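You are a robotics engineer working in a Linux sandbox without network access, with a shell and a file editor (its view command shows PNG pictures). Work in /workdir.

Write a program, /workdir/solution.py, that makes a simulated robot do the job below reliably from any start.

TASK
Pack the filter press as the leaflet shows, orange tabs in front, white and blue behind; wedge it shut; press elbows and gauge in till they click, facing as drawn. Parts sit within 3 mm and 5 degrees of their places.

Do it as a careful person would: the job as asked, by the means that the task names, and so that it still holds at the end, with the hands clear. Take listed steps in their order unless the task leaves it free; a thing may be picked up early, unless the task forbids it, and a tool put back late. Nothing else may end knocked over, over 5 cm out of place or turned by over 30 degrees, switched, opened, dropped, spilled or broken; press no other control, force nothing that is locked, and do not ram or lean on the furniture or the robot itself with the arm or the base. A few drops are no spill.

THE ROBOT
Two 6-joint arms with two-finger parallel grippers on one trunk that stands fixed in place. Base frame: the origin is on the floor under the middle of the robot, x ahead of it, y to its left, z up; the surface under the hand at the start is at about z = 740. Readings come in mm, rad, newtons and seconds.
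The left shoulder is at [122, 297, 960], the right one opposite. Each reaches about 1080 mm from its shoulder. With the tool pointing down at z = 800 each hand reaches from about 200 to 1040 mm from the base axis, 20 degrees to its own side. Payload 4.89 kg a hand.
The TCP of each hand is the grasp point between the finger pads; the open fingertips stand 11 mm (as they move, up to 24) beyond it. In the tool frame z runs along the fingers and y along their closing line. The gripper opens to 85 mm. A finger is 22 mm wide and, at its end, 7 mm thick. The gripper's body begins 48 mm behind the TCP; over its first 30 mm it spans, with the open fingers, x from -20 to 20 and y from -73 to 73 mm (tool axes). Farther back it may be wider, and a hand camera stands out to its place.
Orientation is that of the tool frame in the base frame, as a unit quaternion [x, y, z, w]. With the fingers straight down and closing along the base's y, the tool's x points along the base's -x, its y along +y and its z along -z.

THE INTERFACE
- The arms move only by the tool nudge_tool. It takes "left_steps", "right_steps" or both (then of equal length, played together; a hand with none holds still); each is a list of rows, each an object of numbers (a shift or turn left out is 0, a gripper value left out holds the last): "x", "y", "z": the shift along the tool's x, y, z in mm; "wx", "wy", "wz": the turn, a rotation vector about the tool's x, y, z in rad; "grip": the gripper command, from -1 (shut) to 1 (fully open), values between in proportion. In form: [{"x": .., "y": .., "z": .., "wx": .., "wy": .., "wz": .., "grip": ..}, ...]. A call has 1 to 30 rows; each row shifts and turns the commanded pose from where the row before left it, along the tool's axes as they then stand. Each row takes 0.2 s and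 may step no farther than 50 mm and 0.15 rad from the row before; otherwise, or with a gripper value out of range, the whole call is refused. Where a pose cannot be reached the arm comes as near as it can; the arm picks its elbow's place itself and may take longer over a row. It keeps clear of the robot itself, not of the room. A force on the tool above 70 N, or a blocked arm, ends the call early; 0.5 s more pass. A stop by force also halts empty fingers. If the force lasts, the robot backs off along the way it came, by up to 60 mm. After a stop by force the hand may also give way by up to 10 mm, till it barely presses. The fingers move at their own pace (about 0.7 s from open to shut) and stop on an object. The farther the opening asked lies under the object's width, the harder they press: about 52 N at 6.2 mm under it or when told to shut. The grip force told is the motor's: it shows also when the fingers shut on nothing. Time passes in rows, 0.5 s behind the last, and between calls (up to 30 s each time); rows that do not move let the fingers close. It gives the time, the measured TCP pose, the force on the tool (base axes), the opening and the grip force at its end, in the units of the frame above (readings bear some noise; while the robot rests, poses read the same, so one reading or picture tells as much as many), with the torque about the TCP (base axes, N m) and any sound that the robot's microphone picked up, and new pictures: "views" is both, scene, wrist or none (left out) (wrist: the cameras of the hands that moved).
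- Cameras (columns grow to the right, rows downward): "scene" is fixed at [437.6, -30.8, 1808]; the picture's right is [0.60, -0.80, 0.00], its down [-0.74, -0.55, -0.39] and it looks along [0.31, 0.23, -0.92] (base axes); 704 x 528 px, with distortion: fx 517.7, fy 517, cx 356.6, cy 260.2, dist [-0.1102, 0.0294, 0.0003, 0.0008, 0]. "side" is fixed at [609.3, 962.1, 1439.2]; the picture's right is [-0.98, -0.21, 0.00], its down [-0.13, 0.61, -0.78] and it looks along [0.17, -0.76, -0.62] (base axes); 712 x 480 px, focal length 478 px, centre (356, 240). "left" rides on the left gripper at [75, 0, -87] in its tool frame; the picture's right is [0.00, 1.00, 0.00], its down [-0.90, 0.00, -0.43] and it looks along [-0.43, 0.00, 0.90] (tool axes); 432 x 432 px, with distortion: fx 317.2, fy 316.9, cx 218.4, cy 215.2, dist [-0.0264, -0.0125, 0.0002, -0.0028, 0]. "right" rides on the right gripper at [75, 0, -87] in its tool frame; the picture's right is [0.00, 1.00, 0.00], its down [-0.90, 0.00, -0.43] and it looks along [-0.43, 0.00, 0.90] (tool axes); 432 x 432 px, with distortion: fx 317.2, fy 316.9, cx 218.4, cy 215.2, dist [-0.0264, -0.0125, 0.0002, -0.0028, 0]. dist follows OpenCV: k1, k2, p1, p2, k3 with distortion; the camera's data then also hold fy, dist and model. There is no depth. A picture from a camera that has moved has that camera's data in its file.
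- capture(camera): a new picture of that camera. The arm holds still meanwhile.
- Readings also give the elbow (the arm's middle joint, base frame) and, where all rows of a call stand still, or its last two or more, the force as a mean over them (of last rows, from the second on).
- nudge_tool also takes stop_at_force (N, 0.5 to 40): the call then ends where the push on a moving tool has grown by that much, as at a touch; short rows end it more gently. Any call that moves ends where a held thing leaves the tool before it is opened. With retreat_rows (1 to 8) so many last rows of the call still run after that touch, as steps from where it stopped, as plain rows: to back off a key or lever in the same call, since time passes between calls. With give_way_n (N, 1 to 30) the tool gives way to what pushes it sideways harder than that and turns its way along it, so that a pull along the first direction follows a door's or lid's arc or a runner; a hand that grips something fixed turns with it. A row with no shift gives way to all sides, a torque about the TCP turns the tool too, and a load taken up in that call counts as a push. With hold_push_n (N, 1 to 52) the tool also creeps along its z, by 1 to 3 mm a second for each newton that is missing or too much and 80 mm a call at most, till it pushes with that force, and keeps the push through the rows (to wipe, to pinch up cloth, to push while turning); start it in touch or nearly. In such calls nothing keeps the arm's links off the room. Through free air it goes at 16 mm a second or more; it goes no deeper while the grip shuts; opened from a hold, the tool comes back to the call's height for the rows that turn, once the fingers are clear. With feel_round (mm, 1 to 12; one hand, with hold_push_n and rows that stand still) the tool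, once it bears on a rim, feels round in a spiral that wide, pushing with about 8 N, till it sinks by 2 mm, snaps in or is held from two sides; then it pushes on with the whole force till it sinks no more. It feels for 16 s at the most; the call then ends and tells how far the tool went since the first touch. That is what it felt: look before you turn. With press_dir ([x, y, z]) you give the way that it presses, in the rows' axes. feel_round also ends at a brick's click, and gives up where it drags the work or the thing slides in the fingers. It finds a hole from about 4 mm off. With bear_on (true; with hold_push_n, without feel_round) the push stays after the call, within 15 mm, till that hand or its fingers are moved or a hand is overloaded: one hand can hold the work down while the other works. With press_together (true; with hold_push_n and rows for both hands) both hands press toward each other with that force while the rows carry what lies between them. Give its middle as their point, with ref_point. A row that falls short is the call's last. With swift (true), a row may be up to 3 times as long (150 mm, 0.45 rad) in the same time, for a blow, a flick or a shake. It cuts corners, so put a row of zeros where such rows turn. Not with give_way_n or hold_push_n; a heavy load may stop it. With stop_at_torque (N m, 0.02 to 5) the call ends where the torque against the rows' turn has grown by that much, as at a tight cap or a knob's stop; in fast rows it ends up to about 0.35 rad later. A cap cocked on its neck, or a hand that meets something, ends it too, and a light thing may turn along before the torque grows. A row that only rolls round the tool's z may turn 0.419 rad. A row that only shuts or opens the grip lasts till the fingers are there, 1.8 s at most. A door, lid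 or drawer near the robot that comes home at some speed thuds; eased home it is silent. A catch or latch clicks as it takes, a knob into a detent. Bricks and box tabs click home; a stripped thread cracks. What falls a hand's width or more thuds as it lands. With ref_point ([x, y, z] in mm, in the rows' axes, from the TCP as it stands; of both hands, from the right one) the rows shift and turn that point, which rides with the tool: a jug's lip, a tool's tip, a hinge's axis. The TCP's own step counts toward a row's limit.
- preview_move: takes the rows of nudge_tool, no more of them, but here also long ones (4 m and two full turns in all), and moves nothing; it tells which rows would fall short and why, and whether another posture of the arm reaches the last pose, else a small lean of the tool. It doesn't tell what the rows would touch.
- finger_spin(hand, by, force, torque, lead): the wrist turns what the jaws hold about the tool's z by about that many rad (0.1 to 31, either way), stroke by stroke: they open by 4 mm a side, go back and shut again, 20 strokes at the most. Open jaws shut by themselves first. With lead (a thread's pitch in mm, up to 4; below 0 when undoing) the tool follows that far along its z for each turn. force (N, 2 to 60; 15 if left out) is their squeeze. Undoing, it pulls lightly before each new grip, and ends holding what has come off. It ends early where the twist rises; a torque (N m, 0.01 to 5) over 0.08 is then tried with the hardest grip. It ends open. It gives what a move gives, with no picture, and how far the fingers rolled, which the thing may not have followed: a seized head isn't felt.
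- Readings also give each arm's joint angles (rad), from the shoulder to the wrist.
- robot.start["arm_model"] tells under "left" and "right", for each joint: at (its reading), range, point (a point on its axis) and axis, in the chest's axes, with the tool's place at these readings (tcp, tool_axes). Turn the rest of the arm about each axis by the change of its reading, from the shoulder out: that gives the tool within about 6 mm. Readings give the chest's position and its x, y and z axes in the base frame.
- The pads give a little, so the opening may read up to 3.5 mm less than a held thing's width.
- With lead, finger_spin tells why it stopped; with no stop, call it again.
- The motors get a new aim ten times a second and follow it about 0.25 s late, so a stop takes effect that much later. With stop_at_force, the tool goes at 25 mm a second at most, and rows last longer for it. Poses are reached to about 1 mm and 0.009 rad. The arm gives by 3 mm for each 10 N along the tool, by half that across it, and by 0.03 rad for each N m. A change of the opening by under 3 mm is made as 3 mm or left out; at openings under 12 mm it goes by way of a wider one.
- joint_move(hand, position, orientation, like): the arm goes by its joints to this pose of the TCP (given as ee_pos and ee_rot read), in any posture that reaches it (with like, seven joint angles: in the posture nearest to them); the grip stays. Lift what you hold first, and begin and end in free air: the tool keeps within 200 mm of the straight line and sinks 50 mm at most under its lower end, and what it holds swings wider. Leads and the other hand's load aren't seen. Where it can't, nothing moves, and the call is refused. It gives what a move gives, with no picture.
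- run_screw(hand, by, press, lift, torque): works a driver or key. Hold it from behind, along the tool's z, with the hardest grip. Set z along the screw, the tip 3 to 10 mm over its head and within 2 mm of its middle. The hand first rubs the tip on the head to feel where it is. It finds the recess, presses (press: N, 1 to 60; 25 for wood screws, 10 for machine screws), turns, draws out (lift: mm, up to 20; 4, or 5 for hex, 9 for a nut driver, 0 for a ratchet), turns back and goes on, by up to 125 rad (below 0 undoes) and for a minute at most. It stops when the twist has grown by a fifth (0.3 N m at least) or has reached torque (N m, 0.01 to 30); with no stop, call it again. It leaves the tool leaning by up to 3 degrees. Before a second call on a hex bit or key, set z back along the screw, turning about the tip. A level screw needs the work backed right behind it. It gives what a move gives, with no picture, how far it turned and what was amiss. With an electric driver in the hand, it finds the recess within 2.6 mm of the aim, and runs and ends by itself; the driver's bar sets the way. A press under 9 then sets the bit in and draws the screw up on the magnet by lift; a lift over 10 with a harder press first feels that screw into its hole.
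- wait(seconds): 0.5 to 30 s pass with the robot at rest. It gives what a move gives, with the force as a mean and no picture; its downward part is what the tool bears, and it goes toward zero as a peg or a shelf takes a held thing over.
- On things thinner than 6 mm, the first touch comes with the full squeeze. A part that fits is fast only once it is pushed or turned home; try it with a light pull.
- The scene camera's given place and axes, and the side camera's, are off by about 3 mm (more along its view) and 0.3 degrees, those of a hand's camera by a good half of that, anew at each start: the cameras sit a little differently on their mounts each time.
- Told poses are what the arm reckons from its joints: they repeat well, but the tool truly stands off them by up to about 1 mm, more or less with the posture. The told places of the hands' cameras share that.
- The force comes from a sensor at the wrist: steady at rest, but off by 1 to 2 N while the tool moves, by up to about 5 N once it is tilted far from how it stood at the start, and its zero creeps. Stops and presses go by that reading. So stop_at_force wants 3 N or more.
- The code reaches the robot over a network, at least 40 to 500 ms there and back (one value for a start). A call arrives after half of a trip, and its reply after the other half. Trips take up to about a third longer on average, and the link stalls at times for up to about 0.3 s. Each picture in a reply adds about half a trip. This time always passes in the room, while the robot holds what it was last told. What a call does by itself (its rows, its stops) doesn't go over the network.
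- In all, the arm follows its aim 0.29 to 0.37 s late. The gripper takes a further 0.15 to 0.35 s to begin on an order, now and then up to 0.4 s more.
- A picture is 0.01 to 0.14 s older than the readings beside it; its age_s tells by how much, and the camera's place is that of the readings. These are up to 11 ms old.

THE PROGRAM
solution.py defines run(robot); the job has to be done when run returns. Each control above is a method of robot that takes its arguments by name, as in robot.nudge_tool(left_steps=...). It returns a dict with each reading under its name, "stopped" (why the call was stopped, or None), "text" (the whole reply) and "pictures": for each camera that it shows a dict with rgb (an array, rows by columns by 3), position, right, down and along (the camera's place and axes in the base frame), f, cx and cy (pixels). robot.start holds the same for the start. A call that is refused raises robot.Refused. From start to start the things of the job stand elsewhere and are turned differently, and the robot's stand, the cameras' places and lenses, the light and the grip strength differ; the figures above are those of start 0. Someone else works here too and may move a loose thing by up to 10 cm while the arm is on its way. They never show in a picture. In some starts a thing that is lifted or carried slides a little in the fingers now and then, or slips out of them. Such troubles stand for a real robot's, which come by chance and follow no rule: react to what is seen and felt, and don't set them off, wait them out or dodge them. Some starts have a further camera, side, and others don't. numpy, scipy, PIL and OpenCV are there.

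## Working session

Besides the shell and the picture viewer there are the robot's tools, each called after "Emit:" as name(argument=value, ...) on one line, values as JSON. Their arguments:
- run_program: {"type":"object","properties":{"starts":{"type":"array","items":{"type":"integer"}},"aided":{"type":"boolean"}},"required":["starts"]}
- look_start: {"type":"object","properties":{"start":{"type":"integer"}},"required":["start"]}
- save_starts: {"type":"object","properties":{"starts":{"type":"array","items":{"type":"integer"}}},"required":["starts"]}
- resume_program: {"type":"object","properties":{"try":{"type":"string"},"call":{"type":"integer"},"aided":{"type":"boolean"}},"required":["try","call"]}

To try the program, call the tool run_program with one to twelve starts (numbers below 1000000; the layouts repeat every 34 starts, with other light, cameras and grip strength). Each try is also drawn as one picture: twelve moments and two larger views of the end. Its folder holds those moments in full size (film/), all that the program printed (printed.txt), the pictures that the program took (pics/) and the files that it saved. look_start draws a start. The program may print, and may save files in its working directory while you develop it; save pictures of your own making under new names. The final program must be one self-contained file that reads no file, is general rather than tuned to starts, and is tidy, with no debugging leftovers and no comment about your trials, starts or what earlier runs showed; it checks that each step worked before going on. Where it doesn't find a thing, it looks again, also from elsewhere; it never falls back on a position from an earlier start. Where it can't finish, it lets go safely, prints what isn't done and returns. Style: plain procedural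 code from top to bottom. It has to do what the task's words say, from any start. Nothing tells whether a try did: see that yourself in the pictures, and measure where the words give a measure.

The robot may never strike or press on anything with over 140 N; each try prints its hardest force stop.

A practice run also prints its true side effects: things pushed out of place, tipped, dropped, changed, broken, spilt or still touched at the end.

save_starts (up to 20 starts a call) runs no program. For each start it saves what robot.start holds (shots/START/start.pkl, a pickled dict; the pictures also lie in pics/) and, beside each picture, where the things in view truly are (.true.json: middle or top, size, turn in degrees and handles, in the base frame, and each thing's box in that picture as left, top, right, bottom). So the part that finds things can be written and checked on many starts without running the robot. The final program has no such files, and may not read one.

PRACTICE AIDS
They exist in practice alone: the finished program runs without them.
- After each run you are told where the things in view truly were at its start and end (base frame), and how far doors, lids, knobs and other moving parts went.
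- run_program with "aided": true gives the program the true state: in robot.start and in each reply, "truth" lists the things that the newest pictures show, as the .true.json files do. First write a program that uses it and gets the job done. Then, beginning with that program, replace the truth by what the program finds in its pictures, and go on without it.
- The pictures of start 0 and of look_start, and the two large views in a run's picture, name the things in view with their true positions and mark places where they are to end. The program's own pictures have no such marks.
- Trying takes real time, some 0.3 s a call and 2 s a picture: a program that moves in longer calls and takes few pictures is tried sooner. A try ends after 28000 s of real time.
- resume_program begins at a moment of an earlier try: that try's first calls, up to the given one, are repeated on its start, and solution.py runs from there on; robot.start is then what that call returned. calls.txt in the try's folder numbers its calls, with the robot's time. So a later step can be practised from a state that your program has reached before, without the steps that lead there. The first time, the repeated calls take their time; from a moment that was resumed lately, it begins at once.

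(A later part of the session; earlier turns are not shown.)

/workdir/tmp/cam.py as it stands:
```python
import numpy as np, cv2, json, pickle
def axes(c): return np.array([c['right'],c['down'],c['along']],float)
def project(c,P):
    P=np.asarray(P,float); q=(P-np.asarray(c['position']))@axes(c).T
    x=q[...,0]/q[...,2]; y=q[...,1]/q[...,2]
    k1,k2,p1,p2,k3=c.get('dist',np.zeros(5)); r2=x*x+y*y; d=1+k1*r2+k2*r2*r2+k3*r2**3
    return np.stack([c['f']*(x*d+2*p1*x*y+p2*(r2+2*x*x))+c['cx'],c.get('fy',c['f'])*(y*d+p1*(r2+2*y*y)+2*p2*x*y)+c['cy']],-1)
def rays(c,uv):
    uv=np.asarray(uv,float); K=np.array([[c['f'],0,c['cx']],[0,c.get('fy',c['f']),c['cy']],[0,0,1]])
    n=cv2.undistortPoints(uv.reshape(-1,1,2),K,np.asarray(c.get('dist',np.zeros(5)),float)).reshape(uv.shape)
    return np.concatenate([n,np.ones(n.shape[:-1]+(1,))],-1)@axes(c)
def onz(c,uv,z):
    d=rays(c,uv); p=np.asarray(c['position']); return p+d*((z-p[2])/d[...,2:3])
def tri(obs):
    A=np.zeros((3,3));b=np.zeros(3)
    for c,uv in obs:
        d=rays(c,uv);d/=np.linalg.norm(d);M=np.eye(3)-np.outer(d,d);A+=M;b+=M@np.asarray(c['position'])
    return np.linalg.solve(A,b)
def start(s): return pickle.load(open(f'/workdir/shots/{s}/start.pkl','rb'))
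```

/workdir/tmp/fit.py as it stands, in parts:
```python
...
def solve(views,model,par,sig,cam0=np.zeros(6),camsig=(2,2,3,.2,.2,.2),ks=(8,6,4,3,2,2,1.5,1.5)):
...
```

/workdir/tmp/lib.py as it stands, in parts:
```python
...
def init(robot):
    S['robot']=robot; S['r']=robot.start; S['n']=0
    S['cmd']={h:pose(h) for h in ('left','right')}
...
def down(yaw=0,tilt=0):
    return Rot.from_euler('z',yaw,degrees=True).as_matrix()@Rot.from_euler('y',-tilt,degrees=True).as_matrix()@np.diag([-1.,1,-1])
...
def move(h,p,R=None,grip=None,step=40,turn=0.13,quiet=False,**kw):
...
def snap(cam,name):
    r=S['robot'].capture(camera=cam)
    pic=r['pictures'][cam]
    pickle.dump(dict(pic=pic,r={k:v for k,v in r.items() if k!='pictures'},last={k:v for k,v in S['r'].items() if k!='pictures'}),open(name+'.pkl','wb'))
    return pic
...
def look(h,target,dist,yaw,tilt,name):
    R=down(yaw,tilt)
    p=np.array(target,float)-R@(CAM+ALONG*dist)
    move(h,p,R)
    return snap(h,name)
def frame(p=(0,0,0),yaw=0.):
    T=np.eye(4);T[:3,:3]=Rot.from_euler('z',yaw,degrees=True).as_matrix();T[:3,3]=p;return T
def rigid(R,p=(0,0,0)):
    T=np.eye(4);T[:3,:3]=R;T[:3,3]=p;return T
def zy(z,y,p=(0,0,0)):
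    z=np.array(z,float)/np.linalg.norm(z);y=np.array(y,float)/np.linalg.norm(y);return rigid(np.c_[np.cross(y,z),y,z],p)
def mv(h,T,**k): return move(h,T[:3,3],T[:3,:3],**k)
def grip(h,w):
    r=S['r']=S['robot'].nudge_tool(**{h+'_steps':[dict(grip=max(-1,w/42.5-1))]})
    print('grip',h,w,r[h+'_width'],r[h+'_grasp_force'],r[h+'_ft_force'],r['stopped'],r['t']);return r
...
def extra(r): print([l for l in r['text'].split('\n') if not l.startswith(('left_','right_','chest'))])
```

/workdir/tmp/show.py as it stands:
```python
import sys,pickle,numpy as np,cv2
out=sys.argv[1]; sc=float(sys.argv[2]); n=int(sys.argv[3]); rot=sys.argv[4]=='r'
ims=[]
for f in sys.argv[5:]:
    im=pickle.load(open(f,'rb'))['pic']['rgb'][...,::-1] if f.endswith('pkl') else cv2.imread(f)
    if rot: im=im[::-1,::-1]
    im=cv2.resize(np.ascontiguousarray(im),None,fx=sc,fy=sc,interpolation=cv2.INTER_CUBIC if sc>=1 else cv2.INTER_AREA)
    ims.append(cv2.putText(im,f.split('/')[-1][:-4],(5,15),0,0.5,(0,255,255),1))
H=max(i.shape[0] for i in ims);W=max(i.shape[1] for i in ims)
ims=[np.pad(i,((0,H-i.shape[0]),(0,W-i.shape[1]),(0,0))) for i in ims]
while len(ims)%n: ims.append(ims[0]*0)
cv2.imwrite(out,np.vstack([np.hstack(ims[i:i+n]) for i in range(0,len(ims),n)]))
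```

View /workdir/tmp/a.png

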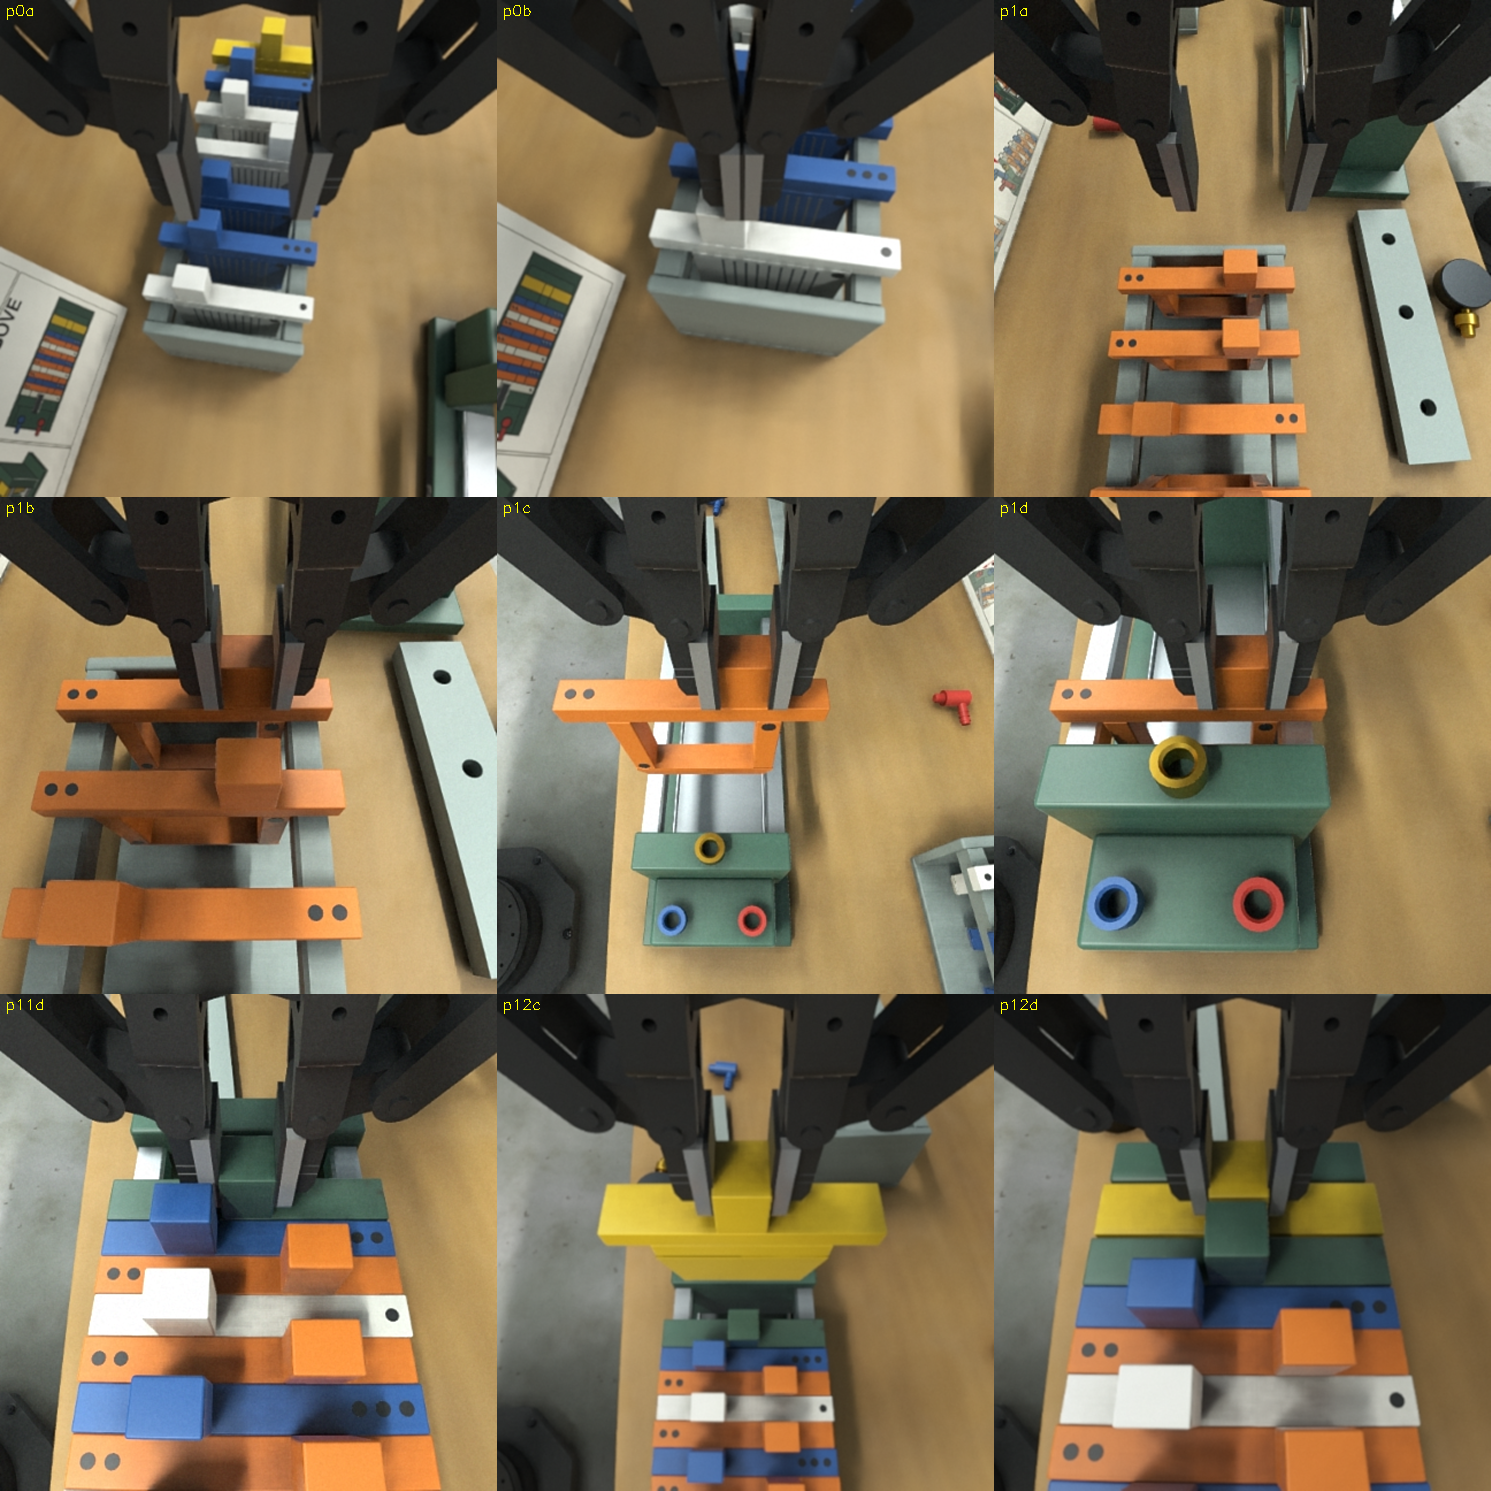

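```bash
cd /workdir; cat > tmp/kin.py <<'E'
import numpy as np
from scipy.spatial.transform import Rotation as Rot
def skew(a): return np.array([[0,-a[2],a[1]],[a[2],0,-a[0]],[-a[1],a[0],0]])
def arm_of(start,h):
    m=start['arm_model'][h];C=np.array(start['chest axes']).T;c=np.array(start['chest position'])
    ax=np.array(m['axis'])@C.T;use=np.flatnonzero(np.linalg.norm(ax,axis=1)>.5);ax=ax[use]/np.linalg.norm(ax[use],axis=1)[:,None]
    T=np.eye(4);T[:3,:3]=C@np.array(m['tool_axes']).T;T[:3,3]=C@m['tcp']+c
    K=np.array([skew(a) for a in ax])
    return dict(use=use,at=np.array(m['at'])[use],lim=np.array(m['range'])[use],axis=ax,point=np.array(m['point'])[use]@C.T+c,T=T,K=K,K2=K@K)
def fk(a,q):
    d=q-a['at'];Rs=np.eye(3)+np.sin(d)[:,None,None]*a['K']+(1-np.cos(d))[:,None,None]*a['K2']
    R=np.eye(3);t=np.zeros(3);ax=np.zeros((6,3));pt=np.zeros((6,3))
    for i in range(6):
        ax[i]=R@a['axis'][i];pt[i]=R@a['point'][i]+t;R=R@Rs[i];t=pt[i]-R@a['point'][i]
    T=np.eye(4);T[:3,:3]=R@a['T'][:3,:3];T[:3,3]=R@a['T'][:3,3]+t
    return T,ax,pt
def ik(a,T,q=None):
    free=q is None
    q=(a['at'] if free else q).copy()
    for _ in range(40):
        F,ax,pt=fk(a,q);w=cv2.Rodrigues(T[:3,:3]@F[:3,:3].T)[0].ravel()
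        e=np.r_[T[:3,3]-F[:3,3],300*w]
        if np.linalg.norm(e)<.3: break
        J=np.hstack([np.cross(ax,F[:3,3]-pt),300*ax]).T
        d=np.linalg.solve(J.T@J+100*np.eye(6),J.T@e);q+=d/max(1,abs(d).max()/.5);q[2]=max(q[2],.1)
    else: return None
    if free: q[5]=(q[5]+np.pi)%(2*np.pi)-np.pi
    return q if (q>a['lim'][:,0]+.05).all() and (q<a['lim'][:,1]-.05).all() and q[2]>.28 else None
import cv2
E
cd tmp; cat > r1.py <<'E'
from cam import *
from kin import *
from lib import frame,rigid,down
import os,time
def truth(s):
    th={}
    for c in ['scene','side','left','right']:
        f=f'/workdir/shots/{s}/pics/000_{c}.true.json'
        if os.path.exists(f):
            for t in json.load(open(f))['things']: th[(t['name'],tuple(t['centre']))]=t
    return list(th.values())
def grasp(off,flip,tilt):
    return frame((0,off,107))@rigid(down(0,tilt))@frame((0,0,-16),180*flip)
if __name__=='__main__':
  t0=time.time()
  for s in range(34):
    st=start(s);A={h:arm_of(st,h) for h in('left','right')};th=truth(s)
    S=[t for t in th if 'stand' in t['name']][0];ST=frame((*S['centre'][:2],740),S['yaw']);out=''
    for t in sorted(th,key=lambda t:t['centre'][1]):
        k=t['name'].split()[0]
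        if t['centre'][2]!=812: continue
        off=dict(white=20,blue=20,orange=-20).get(k,0);P=frame((*t['centre'][:2],740),t['yaw'])
        xs=dict(white=(-78,34),blue=(-50,62),orange=(-64,48),press=(78,),closing=(99,))[k]
        res=None
        for tilt in(0,10,-10,20,-20,30,-30,40,-40):
            for h in A:
                for flip in(0,1):
                    G=grasp(off,flip,tilt)
                    if all(ik(A[h],frame((0,0,dz))@X@G) is not None for X in [P]+[ST@frame((x,0,0)) for x in xs] for dz in(105,0)): res=res or f'{h[0]}{tilt}'
            if res:break
        if not res:
            for tilt in(0,10,-10,20,-20,30,-30,40,-40):
              for h in A:
                for flip in(0,1):
                    if all(ik(A[h],frame((0,0,dz))@P@grasp(off,flip,tilt)) is not None for dz in(105,0)): res=res or f'!pick{h[0]}{tilt}'
        out+=f' {k[0].upper()}:{res}'
    for x,y,z in((-137,-26,110),(-137,26,110),(-97,0,170)):
        out+=' |'+''.join(h[0] for h in A if any(ik(A[h],ST@frame((x,y,z+30))@rigid(down(f))) is not None for f in(0,180)))
    print(s,out,flush=True)
  print(time.time()-t0)
E
python3 r1.py; cd ..
cat tmp/lib.py > solution.py; cat >> solution.py <<'E'
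def run(robot):
    init(robot);up=np.array([0,0,1.]);inv=np.linalg.inv
    ST=frame((650.4,128.8,740),85)
    rx=lambda a:rigid(Rot.from_euler('x',a,degrees=True).as_matrix())
    move('right',[500,-350,1050],down(0),grip=1)
    for name,X,GP,GI,wp,wi,sock,zt in[
        ('blue',frame((652.2,560.5,748.4),77)@rx(90),zy((0,-1,0),(-1,0,0),(0,24-6.4,-2)),zy((0,0,-1),(0,1,0),(0,0,13+24)),30,30,(-137,26,71),0),
        ('gauge',frame((581.1,377.1,748.7),-11)@rx(90)@frame((0,0,-35)),zy((0,-1,0),(-1,0,0),(0,21.5-6.5,35)),zy((0,0,-1),(0,1,0),(0,0,36+24)),58,30,(-97,0,106),0)]:
        T=X@GP;print(T.round(2))
        h='left'
        mv(h,frame((0,0,170))@T,grip=wp/42.5-1);mv(h,frame((0,0,60))@T);snap(h,name+'0')
        mv(h,T,step=12,stop_at_force=10);grip(h,0);snap(h,name+'1')
        mv(h,frame((0,0,200))@T)
        H=zy((0,-1,1),(0,1,1),(520,0,1000))
        mv(h,H@GP)
        r=mv('right',H@frame((0,0,90))@GI,grip=wi/42.5-1);snap('right',name+'2');snap('left',name+'3')
        extra(mv('right',H@frame((0,0,25))@GI,step=15))
        extra(mv('right',H@GI,step=4,stop_at_force=8));snap('right',name+'4');snap('left',name+'5');snap('scene',name+'6');snap('side',name+'7')
        r=grip('right',0);print(r['left_ft_force'],r['left_torque'],r['right_torque']);grip('left',wp)
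        mv('left',H@frame((0,60,0))@GP,step=15,grip=None);grip('left',85);snap('right',name+'8');snap('left',name+'9')
        move('left',[500,450,1050],down(0))
        G=ST@frame(sock)@GI
        mv('right',frame((0,0,150))@G);mv('right',frame((0,0,20))@G,step=25);snap('right',name+'a')
        for z in(10,7,4,2,0,-3,-6,-9,-12):
            r=mv('right',frame((0,0,z))@G,step=1.5,stop_at_force=30);extra(r)
        snap('right',name+'b');grip('right',34);mv('right',frame((0,0,60))@G,step=20);snap('right',name+'c');mv('right',frame((0,0,150))@G)
        move('right',[500,-350,1050],down(0),grip=1)
E
cp solution.py tmp/exp_hand.py
```

```text
0  C:r10 B:r0 W:r0 W:r0 B:r-10 B:l30 W:l20 O:l0 O:l0 O:l0 O:l0 O:l0 P:l0 |lr |lr |lr
1  C:r0 B:r0 W:r0 W:r0 B:r0 B:r0 W:r0 O:l0 O:l0 O:l0 O:l0 O:l0 P:l10 |lr |lr |lr
2  C:r0 B:r-10 W:r-10 W:r-10 B:r-10 B:r-10 W:r-10 O:l0 O:l0 O:l0 O:l0 O:l0 P:l0 |lr |l |l
3  C:r0 B:r0 W:r0 W:r0 B:r0 B:r0 W:r0 O:l0 O:l0 O:l0 O:l0 O:l0 P:l0 |lr |lr |lr
4  C:r0 B:r0 W:r0 W:r0 B:r0 B:r0 W:r0 O:l0 O:l0 O:l0 O:l0 O:l0 P:l10 |lr |lr |lr
5  C:r0 B:r0 W:r0 W:r0 B:r0 B:l0 W:l0 O:l0 O:l0 O:l0 O:l0 O:l0 P:l0 |lr |lr |lr
6  C:r0 B:r0 W:r0 W:l0 B:l0 B:l0 W:l0 O:l0 O:l0 O:l0 O:l0 O:l0 P:l0 |lr |lr |lr
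7  C:r0 B:r-30 W:l40 W:l-10 B:l30 B:l20 W:l20 O:l0 O:l0 O:l0 O:l0 O:l0 P:l0 |l |l |l
8  C:r0 B:r0 W:r0 W:r0 B:r0 B:r0 W:r0 O:l0 O:l0 O:l0 O:l0 O:l0 P:l0 |lr |lr |lr
9  C:r0 B:r-10 W:r-20 W:r-20 B:r-10 B:r-10 W:l20 O:l0 O:l0 O:l0 O:l0 O:l0 P:l0 |l |l |l
10  C:r0 B:r0 W:r0 W:r0 B:r0 B:r0 W:r0 O:l0 O:l0 O:l0 O:l0 O:l0 P:l0 |lr |l |lr
11  C:r0 B:r0 W:r0 W:r0 B:r0 B:r0 W:r0 O:l-20 O:l-20 O:l-20 O:l-20 O:l-20 P:l0 | | |r
12  C:r0 B:r0 W:r0 W:r0 B:r0 B:r0 W:r0 O:l0 O:l0 O:l0 O:l0 O:l0 P:l0 |lr |lr |lr
13  C:r0 B:r0 W:r0 W:r0 B:r0 B:r0 W:r0 O:l0 O:l0 O:l0 O:l0 O:l0 P:l0 |r |lr |lr
14  C:r0 B:r0 W:r0 W:r0 B:r0 B:r0 W:r0 O:r-10 O:l20 O:l20 O:l20 O:l20 P:l20 |lr |lr |lr
15  C:r0 B:r-30 W:r-40 W:r-40 B:r-30 B:l30 W:l30 O:l20 O:l20 O:l20 O:l20 O:l20 P:l30 |l |l |l
16  C:r10 B:r0 W:r0 W:r0 B:r0 B:r0 W:r0 O:l0 O:l0 O:l0 O:l0 O:l0 P:l0 |lr |lr |lr
17  C:r0 B:r0 W:r0 W:r0 B:r0 B:r0 W:r0 O:r0 O:r0 O:r0 O:r0 O:r0 P:r0 |r |r |r
18  C:r0 B:r0 W:r-10 W:l-10 B:r0 B:l0 W:l0 O:l0 O:l0 O:l0 O:l0 O:l0 P:l0 |l |l |l
19  C:r0 B:r-10 W:r-20 W:l-20 B:r-10 B:r-10 W:l10 O:l0 O:l0 O:l0 O:l0 O:l0 P:l0 |l |l |l
20  C:r0 B:r0 W:r0 W:r0 B:r0 B:r0 W:r0 O:l0 O:l0 O:l0 O:l0 O:l0 P:l0 |lr |lr |lr
21  C:r0 B:r0 W:r0 W:r0 B:r0 B:r0 W:r0 O:l0 O:l0 O:l0 O:l0 O:l0 P:l0 |lr |lr |lr
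22  C:r0 B:r-10 W:r-20 W:r-20 B:r-10 B:r-10 W:l20 O:l0 O:l0 O:l0 O:l0 O:l0 P:l0 |l |l |l
23  C:r0 B:r-10 W:r-10 W:r-10 B:r-10 B:r-10 W:r-10 O:l0 O:l0 O:l0 O:l0 O:l0 P:l0 |lr |l |l
24  C:r0 B:r0 W:r0 W:r0 B:r0 B:r0 W:r0 O:l0 O:l0 O:l0 O:l0 O:l0 P:l0 |lr |lr |lr
25  C:r0 B:r0 W:r0 W:r0 B:r0 B:r0 W:r0 O:l0 O:l0 O:l0 O:l0 O:l0 P:l0 |lr |lr |lr
26  C:r0 B:r0 W:r0 W:r0 B:r0 B:r0 W:r0 O:l0 O:l0 O:l0 O:l0 O:l0 P:l0 |lr |lr |lr
27  C:r0 B:r-10 W:r-20 W:l-20 B:r-10 B:r-10 W:r-20 O:l0 O:l0 O:l0 O:l0 O:l0 P:l0 | | |
28  C:r0 B:r0 W:r0 W:r0 B:r0 B:r0 W:r0 O:l0 O:l0 O:l0 O:l0 O:l0 P:l0 |lr |lr |lr
29  C:r0 B:r0 W:r0 W:r0 B:r0 B:l0 W:l0 O:l0 O:l0 O:l0 O:l0 O:l0 P:l0 |lr |lr |lr
30  C:r0 B:r-30 W:r-40 W:r-40 B:r-30 B:l30 W:l20 O:l0 O:l0 O:l0 O:l0 O:l0 P:l0 |l |l |l
31  C:r0 B:r-10 W:r-20 W:r-20 B:r-10 B:r-10 W:l10 O:l0 O:l0 O:l0 O:l0 O:l0 P:l0 |l |l |l
32  C:r0 B:r-10 W:r-20 W:r-20 B:r-10 B:l10 W:l10 O:l0 O:l0 O:l0 O:l0 O:l0 P:l0 |l |l |l
33  C:r0 B:r0 W:r-10 W:r-10 B:r0 B:r0 W:l10 O:l0 O:l0 O:l0 O:l0 O:l0 P:l0 |lr |l |lr
12.817690372467041
```

Emit:
run_program(starts=[0], aided=true)

```text
start 0: the program ran to its end; ended at 138 s after 85 calls; force stops 0; side effects: none; picture: runs/006_start0/film.png
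truly, at the start (base frame, mm): filter press stand middle [650.0, 129.0, 793.0], turned 85.0 degrees; white filter plate middle [855.0, -152.0, 812.0], turned -91.0 degrees; orange cake frame middle [789.0, 396.0, 812.0], turned -92.0 degrees; blue wash plate middle [855.0, -190.0, 812.0], turned -91.0 degrees; orange cake frame middle [790.0, 434.0, 812.0], turned -92.0 degrees; white filter plate middle [856.0, -114.0, 812.0], turned 89.0 degrees; orange cake frame middle [791.0, 472.0, 812.0], turned 88.0 degrees; blue wash plate middle [857.0, -76.0, 812.0], turned -91.0 degrees; orange cake frame middle [793.0, 510.0, 812.0], turned -92.0 degrees; white filter plate middle [858.0, 0.0, 812.0], turned -91.0 degrees; orange cake frame middle [794.0, 548.0, 812.0], turned -92.0 degrees; blue wash plate middle [858.0, -38.0, 812.0], turned -91.0 degrees; press follower middle [795.0, 586.0, 812.0], turned -92.0 degrees; closing wedge middle [854.0, -228.0, 812.0], turned -91.0 degrees; red feed elbow middle [895.0, 173.0, 747.0], turned 86.0 degrees; blue filtrate elbow middle [659.0, 549.0, 747.0], turned 77.0 degrees
truly, at the end (base frame, mm): filter press stand middle [650.0, 129.0, 793.0], turned 85.0 degrees; white filter plate middle [855.0, -152.0, 812.0], turned -91.0 degrees; orange cake frame middle [789.0, 396.0, 812.0], turned -92.0 degrees; blue wash plate middle [855.0, -190.0, 812.0], turned -91.0 degrees; orange cake frame middle [790.0, 434.0, 812.0], turned -92.0 degrees; white filter plate middle [856.0, -114.0, 812.0], turned 89.0 degrees; orange cake frame middle [791.0, 472.0, 812.0], turned 88.0 degrees; blue wash plate middle [857.0, -76.0, 812.0], turned -91.0 degrees; orange cake frame middle [793.0, 510.0, 812.0], turned -92.0 degrees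; white filter plate middle [858.0, 0.0, 812.0], turned -91.0 degrees; orange cake frame middle [794.0, 548.0, 812.0], turned -92.0 degrees; blue wash plate middle [858.0, -38.0, 812.0], turned -91.0 degrees; press follower middle [795.0, 586.0, 812.0], turned -92.0 degrees; closing wedge middle [854.0, -228.0, 812.0], turned -91.0 degrees; red feed elbow middle [895.0, 173.0, 747.0], turned 86.0 degrees; blue filtrate elbow middle [615.0, -16.0, 820.0], turned 100.0 degrees
 -1.004]
right t 114.4 err [ 0.6 -0.4 -0.5] [-0.18 -0.48 -0.19] F [-0.1, 0.1, -0.2] w 0.0 None [0.48, 0.644, 0.0, 1.274, 1.923, 1.578, -1.0]
right t 117.0 err [ 0.7 -0.2 -0.5] [-0.07  0.25  0.38] F [-0.2, 0.5, 0.4] w 0.0 None [0.476, 0.656, 0.0, 1.276, 1.929, 1.569, -1.012]
['t: 117.0', "right joints allow a turn about the tool's z of: [4.014, -1.92]"]
right t 118.4 err [-0.8  0.2 -0.2] [ 0.24 -0.09 -0.19] F [-0.4, -0.3, -0.3] w 0.0 None [0.478, 0.653, 0.0, 1.292, 1.95, 1.569, -1.002]
['t: 118.4', "right joints allow a turn about the tool's z of: [4.014, -1.92]"]
right t 119.7 err [0.6 0.  0.2] [ 0.15 -0.17 -0.19] F [0.0, 0.2, -0.4] w 0.0 None [0.476, 0.658, 0.0, 1.292, 1.953, 1.569, -1.004]
['t: 119.7', "right joints allow a turn about the tool's z of: [4.014, -1.92]"]
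right t 121.0 err [-0.2  0.3 -0.3] [-0.07  0.25  0.22] F [0.3, -0.1, 0.0] w 0.0 None [0.478, 0.661, 0.0, 1.288, 1.944, 1.569, -1.011]
['t: 121.0', "right joints allow a turn about the tool's z of: [4.014, -1.92]"]
right t 122.4 err [-0.3 -0.1  0.3] [-0.07  0.25  0.22] F [0.4, -0.1, -0.4] w 0.0 None [0.476, 0.663, 0.0, 1.29, 1.948, 1.569, -1.011]
['t: 122.4', "right joints allow a turn about the tool's z of: [4.014, -1.92]"]
right t 124.0 err [-0.  -0.3 -0.3] [-0.18 -0.48 -0.19] F [-0.5, -0.1, 0.1] w 0.0 None [0.48, 0.663, 0.0, 1.302, 1.97, 1.578, -1.0]
['t: 124.0', "right joints allow a turn about the tool's z of: [4.014, -1.92]"]
right t 125.5 err [0.2 0.  1.1] [ 0.01  0.16 -0.19] F [-0.1, 0.8, 0.0] w 0.0 None [0.476, 0.668, 0.0, 1.297, 1.962, 1.569, -1.002]
['t: 125.5', "right joints allow a turn about the tool's z of: [4.014, -1.92]"]
right t 127.0 err [-0.4 -0.3 -0.7] [0.08 0.08 0.06] F [-0.1, -0.3, -0.2] w 0.0 None [0.476, 0.67, 0.0, 1.306, 1.976, 1.569, -1.009]
['t: 127.0', "right joints allow a turn about the tool's z of: [4.014, -1.92]"]
right t 128.3 err [0.3 0.5 0.1] [0.08 0.08 0.06] F [0.2, 0.1, 0.3] w 0.0 None [0.478, 0.675, 0.0, 1.304, 1.977, 1.569, -1.009]
['t: 128.3', "right joints allow a turn about the tool's z of: [4.014, -1.92]"]
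grip right 34 34.0 0.0 [0.1, 0.1, 0.2] None 130.6
right t 132.3 err [-0.2 -0.3  0. ] [0.08 0.08 0.06] F [0.5, 0.1, -0.7] w 34.0 None [0.476, 0.614, 0.0, 1.211, 1.826, 1.569, -1.009]
right t 134.2 err [0.2 0.1 0.1] [-0.25 -0.23  0.06] F [0.0, -0.4, -0.5] w 34.0 None [0.48, 0.579, 0.0, 1.037, 1.62, 1.578, -1.005]
right t 137.5 err [-1.1  0.2 -0.8] [ 0.11  0.11 -0.11] F [-0.3, 0.1, 0.0] w 85.2 None [-0.148, -0.134, 0.0, 1.937, 1.799, 1.569, -0.147]
```

```bash
cd /workdir; R=runs/006_start0; grep -v "^\['t: [0-9.]*', \"[a-z]* joints allow[^\"]*\"\]" $R/printed.txt | sed 's/\[[-0-9., ]*\]$//' | cut -c1-330 | head -62; python3 tmp/show.py tmp/a.png 0.9 4 r $R/blue{1,3,4,5,8,9,a,c}.pkl $R/gauge{1,3,4,5}.pkl;  python3 tmp/show.py tmp/b.png 1 2 n $R/blue{6,7}.pkl $R/gauge{6,7}.pkl
```

```text
right t 2.6 err [ 0.6 -0.3  0.2] [ 0.34 -0.11 -0.11] F [0.1, -0.4, -0.2] w 85.2 None 
[[ 9.7000e-01 -2.2000e-01  0.0000e+00  6.5025e+02]
 [-2.2000e-01 -9.7000e-01 -0.0000e+00  5.6095e+02]
 [ 0.0000e+00  0.0000e+00 -1.0000e+00  7.6600e+02]
 [ 0.0000e+00  0.0000e+00  0.0000e+00  1.0000e+00]]
left t 8.2 err [-0.8  0.1 -0.1] [0.03 0.23 0.14] F [-0.6, -0.2, 0.2] w 30.0 None 
left t 9.7 err [ 0.6  0.1 -0.6] [-0.15 -0.33  0.03] F [-0.2, 0.3, 0.1] w 30.0 None 
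left t 13.4 err [-0.2  0.2  0.8] [0.24 0.09 0.03] F [0.5, 0.0, 0.5] w 30.0 None 
grip left 0 16.8 51.4 [0.0, 0.2, 0.4] None 14.9
left t 17.1 err [ 0.3  0.6 -0.5] [-0.34  0.04 -0.44] F [0.1, -0.2, -0.1] w 16.8 None 
left t 21.1 err [ 0.8 -0.7 -2.2] [ 0.39 -0.19  0.17] F [0.9, 1.8, 0.3] w 16.8 None 
right t 23.4 err [-1.7  0.  -0.4] [-0.44  0.02  0.26] F [0.5, 2.1, -2.4] w 30.0 None 
right t 26.0 err [ 0.5 -0.1  0.3] [ 0.28 -0.02 -0.26] F [0.3, 2.6, -1.9] w 29.5 None 
right t 28.3 err [-0.4  0.1 -0.1] [ 0.18 -0.03  0.36] F [0.4, 2.5, -2.3] w 29.5 None 
grip right 0 16.8 51.7 [-1.0, -1.6, -2.1] None 31.4
[2.3, 6.1, 2.6] [-0.32, 0.21, -0.15] 
grip left 30 30.4 0.0 [1.1, 2.0, 0.6] None 33.8
left t 35.6 err [-0.1 -2.  -2.1] [-0.    0.29  0.06] F [1.0, 1.9, -0.1] w 30.4 None 
grip left 85 85.2 0.0 [1.0, 2.1, -0.2] None 37.5
left t 41.9 err [-0.2  0.5 -0.2] [-0.34  0.11  0.11] F [-0.3, 0.0, 0.2] w 85.2 None 
right t 45.5 err [-0.1 -0.7 -0.2] [-0.01 -0.16 -0.11] F [-0.1, -0.2, -0.1] w 16.8 None 
right t 47.6 err [-0.4  0.2  0.1] [-0.08 -0.08 -0.11] F [-0.1, -0.1, -0.3] w 16.8 None 
right t 50.3 err [0.1 0.7 0.7] [ 0.33  0.15 -0.11] F [0.0, 0.3, 1.1] w 16.8 None 
right t 51.8 err [ 0.6 -0.4  2.5] [-0.08 -0.08  0.38] F [-1.7, -0.7, 6.6] w 16.8 None 
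right t 53.5 err [ 0.5 -0.4  5.4] [-0.17 -0.15 -0.11] F [-2.2, -3.7, 17.5] w 16.8 None 
right t 55.5 err [ 0.4 -0.1  7.1] [-0.09 -0.24 -0.11] F [-2.4, -6.3, 31.4] w 16.8 None 
right t 57.8 err [ 0.4 -0.4 -4.9] [-0.01 -0.16 -0.19] F [2.6, -0.7, 0.8] w 16.3 stopped in row 7 (right hand): the force on the tool changed by as much as was asked; the commanded pose now lies on the row's line, as far along as the tool got 
['t: 57.8', "right joints allow a turn about the tool's z of: [4.014, -1.92]", 'heard: snap', "stopped in row 7 (right hand): the force on the tool changed by as much as was asked; the commanded pose now lies on the row's line, as far along as the tool got"]
right t 59.1 err [ 0.6 -0.4 -2. ] [-0.07  0.25 -0.11] F [4.5, -2.6, 0.0] w 16.3 None 
right t 60.2 err [ 0.6 -0.4  0.9] [-0.15  0.33 -0.11] F [8.4, -2.3, 0.0] w 16.3 None 
right t 61.8 err [ 0.5 -0.5  3.9] [0.01 0.16 0.06] F [8.4, -5.4, 5.3] w 16.3 None 
right t 63.7 err [ 0.4 -0.5  6.9] [ 0.08 -0.08  0.22] F [5.2, -7.4, 20.2] w 16.3 None 
grip right 34 34.0 0.0 [0.5, 0.6, 0.1] None 66.4
right t 68.2 err [-3.2  2.6 -9.2] [0.49 0.14 0.54] F [0.1, 0.4, -0.6] w 34.0 None 
right t 70.0 err [-0.8 -0.2 -0.2] [-0.01 -0.16  0.06] F [0.3, 0.9, -0.1] w 34.0 None 
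right t 73.3 err [-1.1  1.1  1. ] [-0.11  0.23 -0.46] F [-0.3, 0.0, -0.3] w 84.8 None 
[[-1.900e-01 -9.800e-01 -0.000e+00  5.811e+02]
 [-9.800e-01  1.900e-01 -0.000e+00  3.771e+02]
 [ 0.000e+00  0.000e+00 -1.000e+00  7.637e+02]
 [ 0.000e+00  0.000e+00  0.000e+00  1.000e+00]]
left t 76.5 err [ 0.5  0.1 -0.3] [0.02 0.16 0.13] F [-0.2, 0.2, 0.7] w 58.0 None 
left t 78.0 err [-0.6 -0.2 -0.2] [-0.09 -0.07 -0.03] F [0.0, -0.1, 0.3] w 58.0 None 
left t 81.7 err [ 1.1  0.2 11.1] [ 0.03 -0.57 -0.03] F [-0.8, -0.1, 2.7] w 58.0 stopped in row 5 (left hand): the force on the tool changed by as much as was asked; the commanded pose now lies on the row's line, as far along as the tool got 
grip left 0 0.0 41.3 [-3.6, -0.5, 15.5] None 83.8
left t 85.6 err [  0.3   0.8 -96.3] [-0.25 -0.06 -0.12] F [0.2, -0.3, 0.3] w 0.0 stopped in row 3 (left hand): the held thing left the tool; the commanded pose is now the measured one 
left t 88.7 err [-0.1  0.   0.1] [ 0.18 -0.17 -0.19] F [1.0, 2.3, 0.3] w 0.0 None 
right t 91.0 err [ 0.1 -0.   0.8] [-0.08 -0.04  0.11] F [0.7, 2.5, -2.5] w 30.4 None 
right t 93.7 err [-0.2 -0.1 -0.2] [ 0.18 -0.04  0.11] F [0.1, 2.1, -2.1] w 30.4 None 
right t 96.1 err [ 0.7 -4.3  4.4] [ 0.18  0.26 -0.02] F [0.8, 1.4, -1.7] w 30.4 stopped in row 7 (right hand): the force on the tool changed by as much as was asked (hand on the other arm); the commanded pose now lies on the row's line, as far along as the tool got 
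['t: 96.1', "right joints allow a turn about the tool's z of: [2.793, -3.142]", "stopped in row 7 (right hand): the force on the tool changed by as much as was asked (hand on the other arm); the commanded pose now lies on the row's line, as far along as the tool got"]
grip right 0 0.0 38.3 [1.6, 0.5, -0.3] None 99.2
[0.1, 3.6, -1.8] [-0.21, 0.13, -0.15] 
grip left 58 57.6 0.2 [0.8, 1.6, 0.1] None 100.9
left t 102.6 err [-0.3  0.3 -0.3] [-0.08 -0.06 -0.15] F [0.7, 2.1, 0.0] w 57.6 None 
grip left 85 85.2 0.1 [0.8, 2.0, 0.4] None 104.3
left t 108.7 err [-1.2 -0.1 -1.4] [-0.34  0.23  0.23] F [0.1, 0.2, -0.2] w 85.2 None 
right t 112.3 err [ 0.3 -0.5  0.5] [ 0.01  0.16 -0.19] F [-0.4, 0.3, -0.3] w 0.0 None 
right t 114.4 err [ 0.6 -0.4 -0.5] [-0.18 -0.48 -0.19] F [-0.1, 0.1, -0.2] w 0.0 None 
right t 117.0 err [ 0.7 -0.2 -0.5] [-0.07  0.25  0.38] F [-0.2, 0.5, 0.4] w 0.0 None 
right t 118.4 err [-0.8  0.2 -0.2] [ 0.24 -0.09 -0.19] F [-0.4, -0.3, -0.3] w 0.0 None 
right t 119.7 err [0.6 0.  0.2] [ 0.15 -0.17 -0.19] F [0.0, 0.2, -0.4] w 0.0 None 
right t 121.0 err [-0.2  0.3 -0.3] [-0.07  0.25  0.22] F [0.3, -0.1, 0.0] w 0.0 None 
```

View /workdir/tmp/a.png

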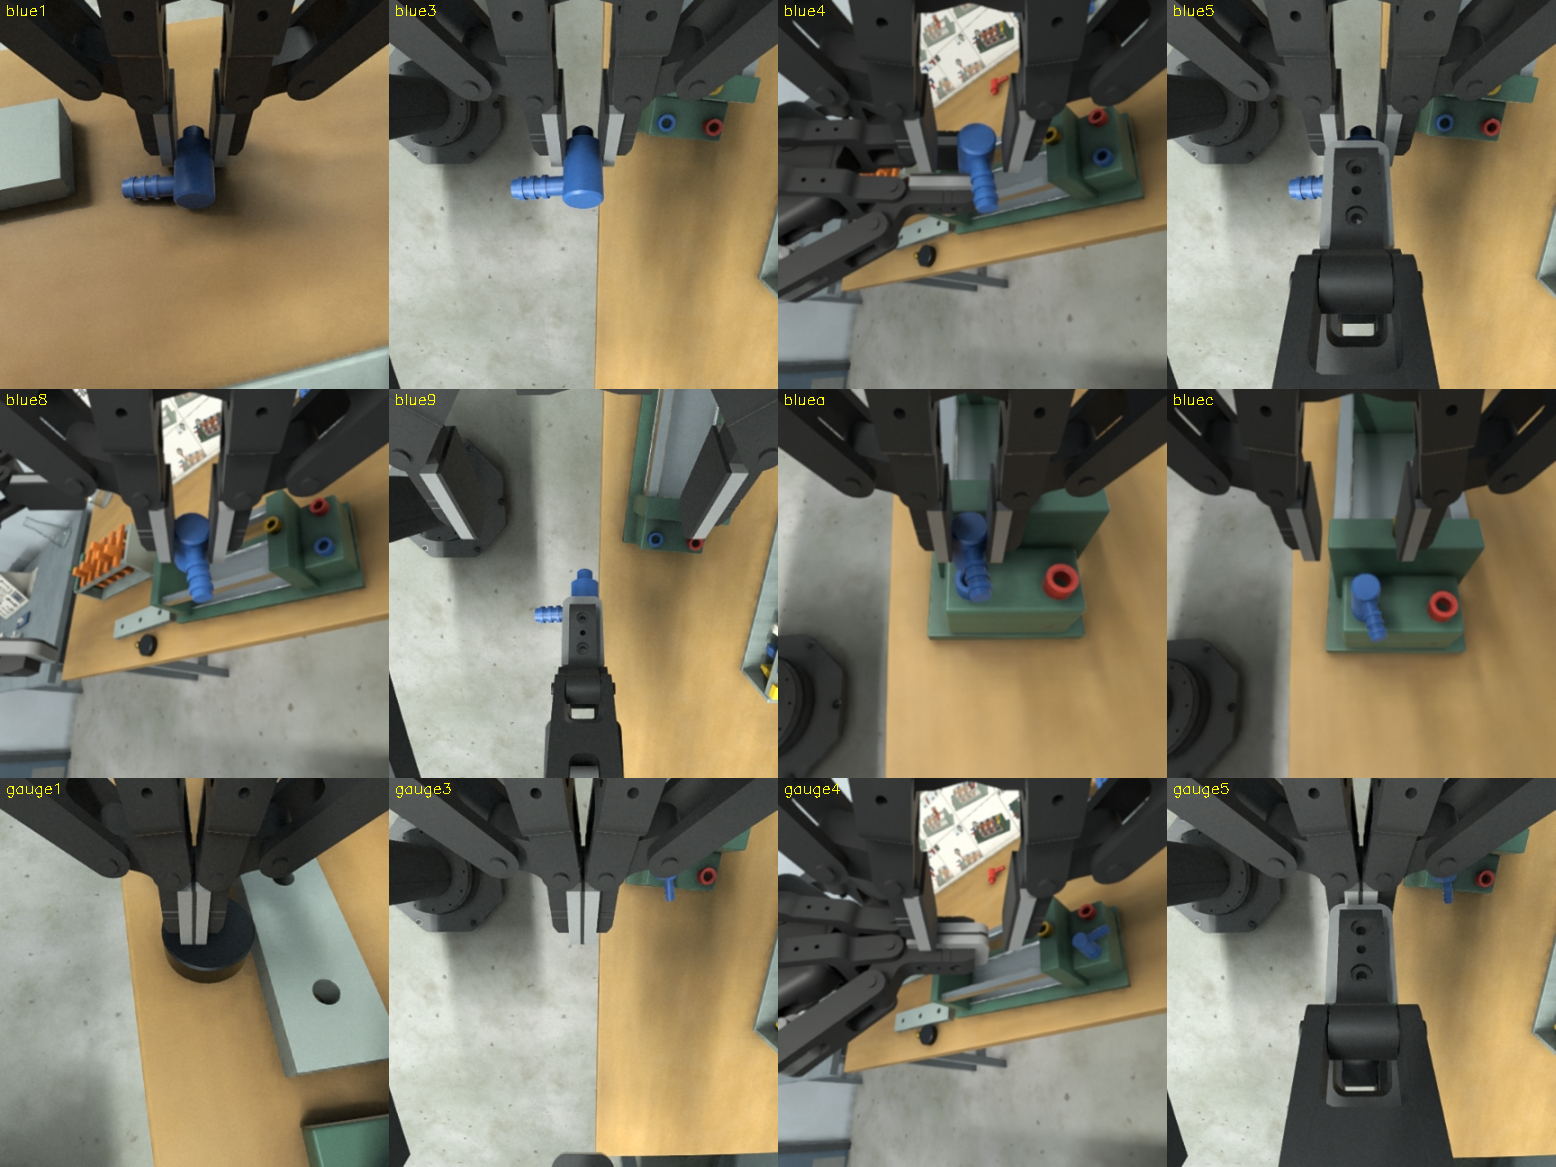

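```bash
cd /workdir; cat tmp/lib.py > solution.py; cat >> solution.py <<'E'
def run(robot):
    init(robot)
    move('left',[520,480,1060],down(0))
    move('right',[560,-60,1100],down(0),grip=30/42.5-1)
    look('left',[560,-60,1150],300,-90,50,'k0')
    move('right',[560,-60,1100],down(90));snap('left','k1')
    look('left',[560,-60,1130],190,-90,60,'k2')
    grip('right',85);snap('left','k3')
    grip('right',55);snap('left','k4')
    grip('right',18);snap('left','k5')
    look('left',[560,-60,1150],300,-90,60,'k6')
    move('right',[560,-60,1100],down(0))
    look('left',[560,-60,1130],190,-90,60,'k7')
    move('left',[520,480,1060],down(0))
    r=move('right',[330,-620,1100],down(0));r=move('left',[330,620,1100],down(0));snap('scene','park');snap('side','park2')
    r=robot.preview_move(left_steps=[dict(x=-800)]);print(r['text'])
E
```

```text
(no output)
```

Emit:
run_program(starts=[0])

```text
start 0: the program ran to its end; ended at 38 s after 25 calls; force stops 0; side effects: none; picture: runs/007_start0/film.png
truly, at the start (base frame, mm): filter press stand middle [650.0, 129.0, 793.0], turned 85.0 degrees; white filter plate middle [855.0, -152.0, 812.0], turned -91.0 degrees; orange cake frame middle [789.0, 396.0, 812.0], turned -92.0 degrees; blue wash plate middle [855.0, -190.0, 812.0], turned -91.0 degrees; orange cake frame middle [790.0, 434.0, 812.0], turned -92.0 degrees; white filter plate middle [856.0, -114.0, 812.0], turned 89.0 degrees; orange cake frame middle [791.0, 472.0, 812.0], turned 88.0 degrees; blue wash plate middle [857.0, -76.0, 812.0], turned -91.0 degrees; orange cake frame middle [793.0, 510.0, 812.0], turned -92.0 degrees; white filter plate middle [858.0, 0.0, 812.0], turned -91.0 degrees; orange cake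 frame middle [794.0, 548.0, 812.0], turned -92.0 degrees; blue wash plate middle [858.0, -38.0, 812.0], turned -91.0 degrees; press follower middle [795.0, 586.0, 812.0], turned -92.0 degrees; closing wedge middle [854.0, -228.0, 812.0], turned -91.0 degrees; red feed elbow middle [895.0, 173.0, 747.0], turned 86.0 degrees; blue filtrate elbow middle [659.0, 549.0, 747.0], turned 77.0 degrees
truly, at the end (base frame, mm): filter press stand middle [650.0, 129.0, 793.0], turned 85.0 degrees; white filter plate middle [855.0, -152.0, 812.0], turned -91.0 degrees; orange cake frame middle [789.0, 396.0, 812.0], turned -92.0 degrees; blue wash plate middle [855.0, -190.0, 812.0], turned -91.0 degrees; orange cake frame middle [790.0, 434.0, 812.0], turned -92.0 degrees; white filter plate middle [856.0, -114.0, 812.0], turned 89.0 degrees; orange cake frame middle [791.0, 472.0, 812.0], turned 88.0 degrees; blue wash plate middle [857.0, -76.0, 812.0], turned -91.0 degrees; orange cake frame middle [793.0, 510.0, 812.0], turned -92.0 degrees; white filter plate middle [858.0, 0.0, 812.0], turned -91.0 degrees; orange cake frame middle [794.0, 548.0, 812.0], turned -92.0 degrees; blue wash plate middle [858.0, -38.0, 812.0], turned -91.0 degrees; press follower middle [795.0, 586.0, 812.0], turned -92.0 degrees; closing wedge middle [854.0, -228.0, 812.0], turned -91.0 degrees; red feed elbow middle [895.0, 173.0, 747.0], turned 86.0 degrees; blue filtrate elbow middle [659.0, 549.0, 747.0], turned 77.0 degrees
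left t 1.3 err [-0.4  0.3 -0.1] [0. 0. 0.] F [0.1, 0.1, -0.3] w 85.2 None [-0.424, -0.093, 0.0, 1.873, 1.778, 1.571, -0.424]
right t 3.1 err [-0.2 -0.2 -0.3] [ 0.    0.23 -0.11] F [0.5, -0.2, -0.4] w 30.0 None [0.405, 0.264, 0.0, 1.379, 1.639, 1.569, 0.405]
left t 6.8 err [ 0.2  0.  -0.3] [ 0.17 -0.03 -0.07] F [0.9, 2.0, 0.3] w 85.2 None [-0.03, 0.01, 0.0, 1.559, 1.536, 0.703, -1.616]
right t 10.7 err [ 0.1 -0.2 -0.1] [-0.08 -0.08 -0.16] F [-0.4, -0.2, 0.0] w 30.0 None [0.405, 0.262, 0.0, 1.382, 1.644, 1.573, -1.164]
left t 12.6 err [ 0.2 -0.3  1. ] [ 0.2   0.21 -0.12] F [0.9, 2.6, 0.8] w 85.2 None [0.119, 0.11, 0.0, 1.754, 2.058, 0.538, -1.344]
grip right 85 85.2 0.1 [-0.5, 0.1, 0.0] None 14.8
grip right 55 55.2 0.0 [-0.3, 0.0, -0.3] None 16.9
grip right 18 18.4 0.1 [-0.9, 0.2, -0.3] None 18.9
left t 20.8 err [-0.6  0.2 -0.2] [-0.16 -0.13  0.26] F [1.2, 2.2, 0.7] w 85.2 None [-0.101, 0.0, 0.0, 1.707, 1.539, 0.527, -1.768]
right t 24.6 err [-0.1  0.   0. ] [-0.34  0.23  0.  ] F [0.4, -0.5, -0.2] w 18.4 None [0.407, 0.265, 0.0, 1.375, 1.637, 1.574, 0.405]
left t 26.2 err [-0.1  0.5 -0.1] [-0.09 -0.   -0.  ] F [1.2, 2.6, 0.6] w 85.2 None [0.115, 0.108, 0.0, 1.761, 2.07, 0.536, -1.34]
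left t 30.4 err [ 0.2 -0.8  0.1] [-0.23 -0.11 -0.11] F [0.0, 0.2, 0.0] w 85.2 None [-0.424, -0.093, 0.0, 1.871, 1.778, 1.567, -0.424]
right t 34.6 err [-0.7  0.4 -4.9] [ 0.46 -0.23  0.11] F [0.3, 0.0, -0.3] w 18.4 None [-1.054, -0.449, 0.0, 2.032, 1.578, 1.564, -1.056]
left t 37.0 err [0.3 0.3 0. ] [ 0.11 -0.23  0.  ] F [-0.3, 0.0, 0.2] w 85.2 None [-1.049, -0.449, 0.0, 2.023, 1.576, 1.567, -1.051]
left hand would fall short: row 1 (row 1: joint 3 at its end (1 is at the shoulder); short by 260.0 mm and 0.0 rad; no clear posture reaches the last pose from here)
```

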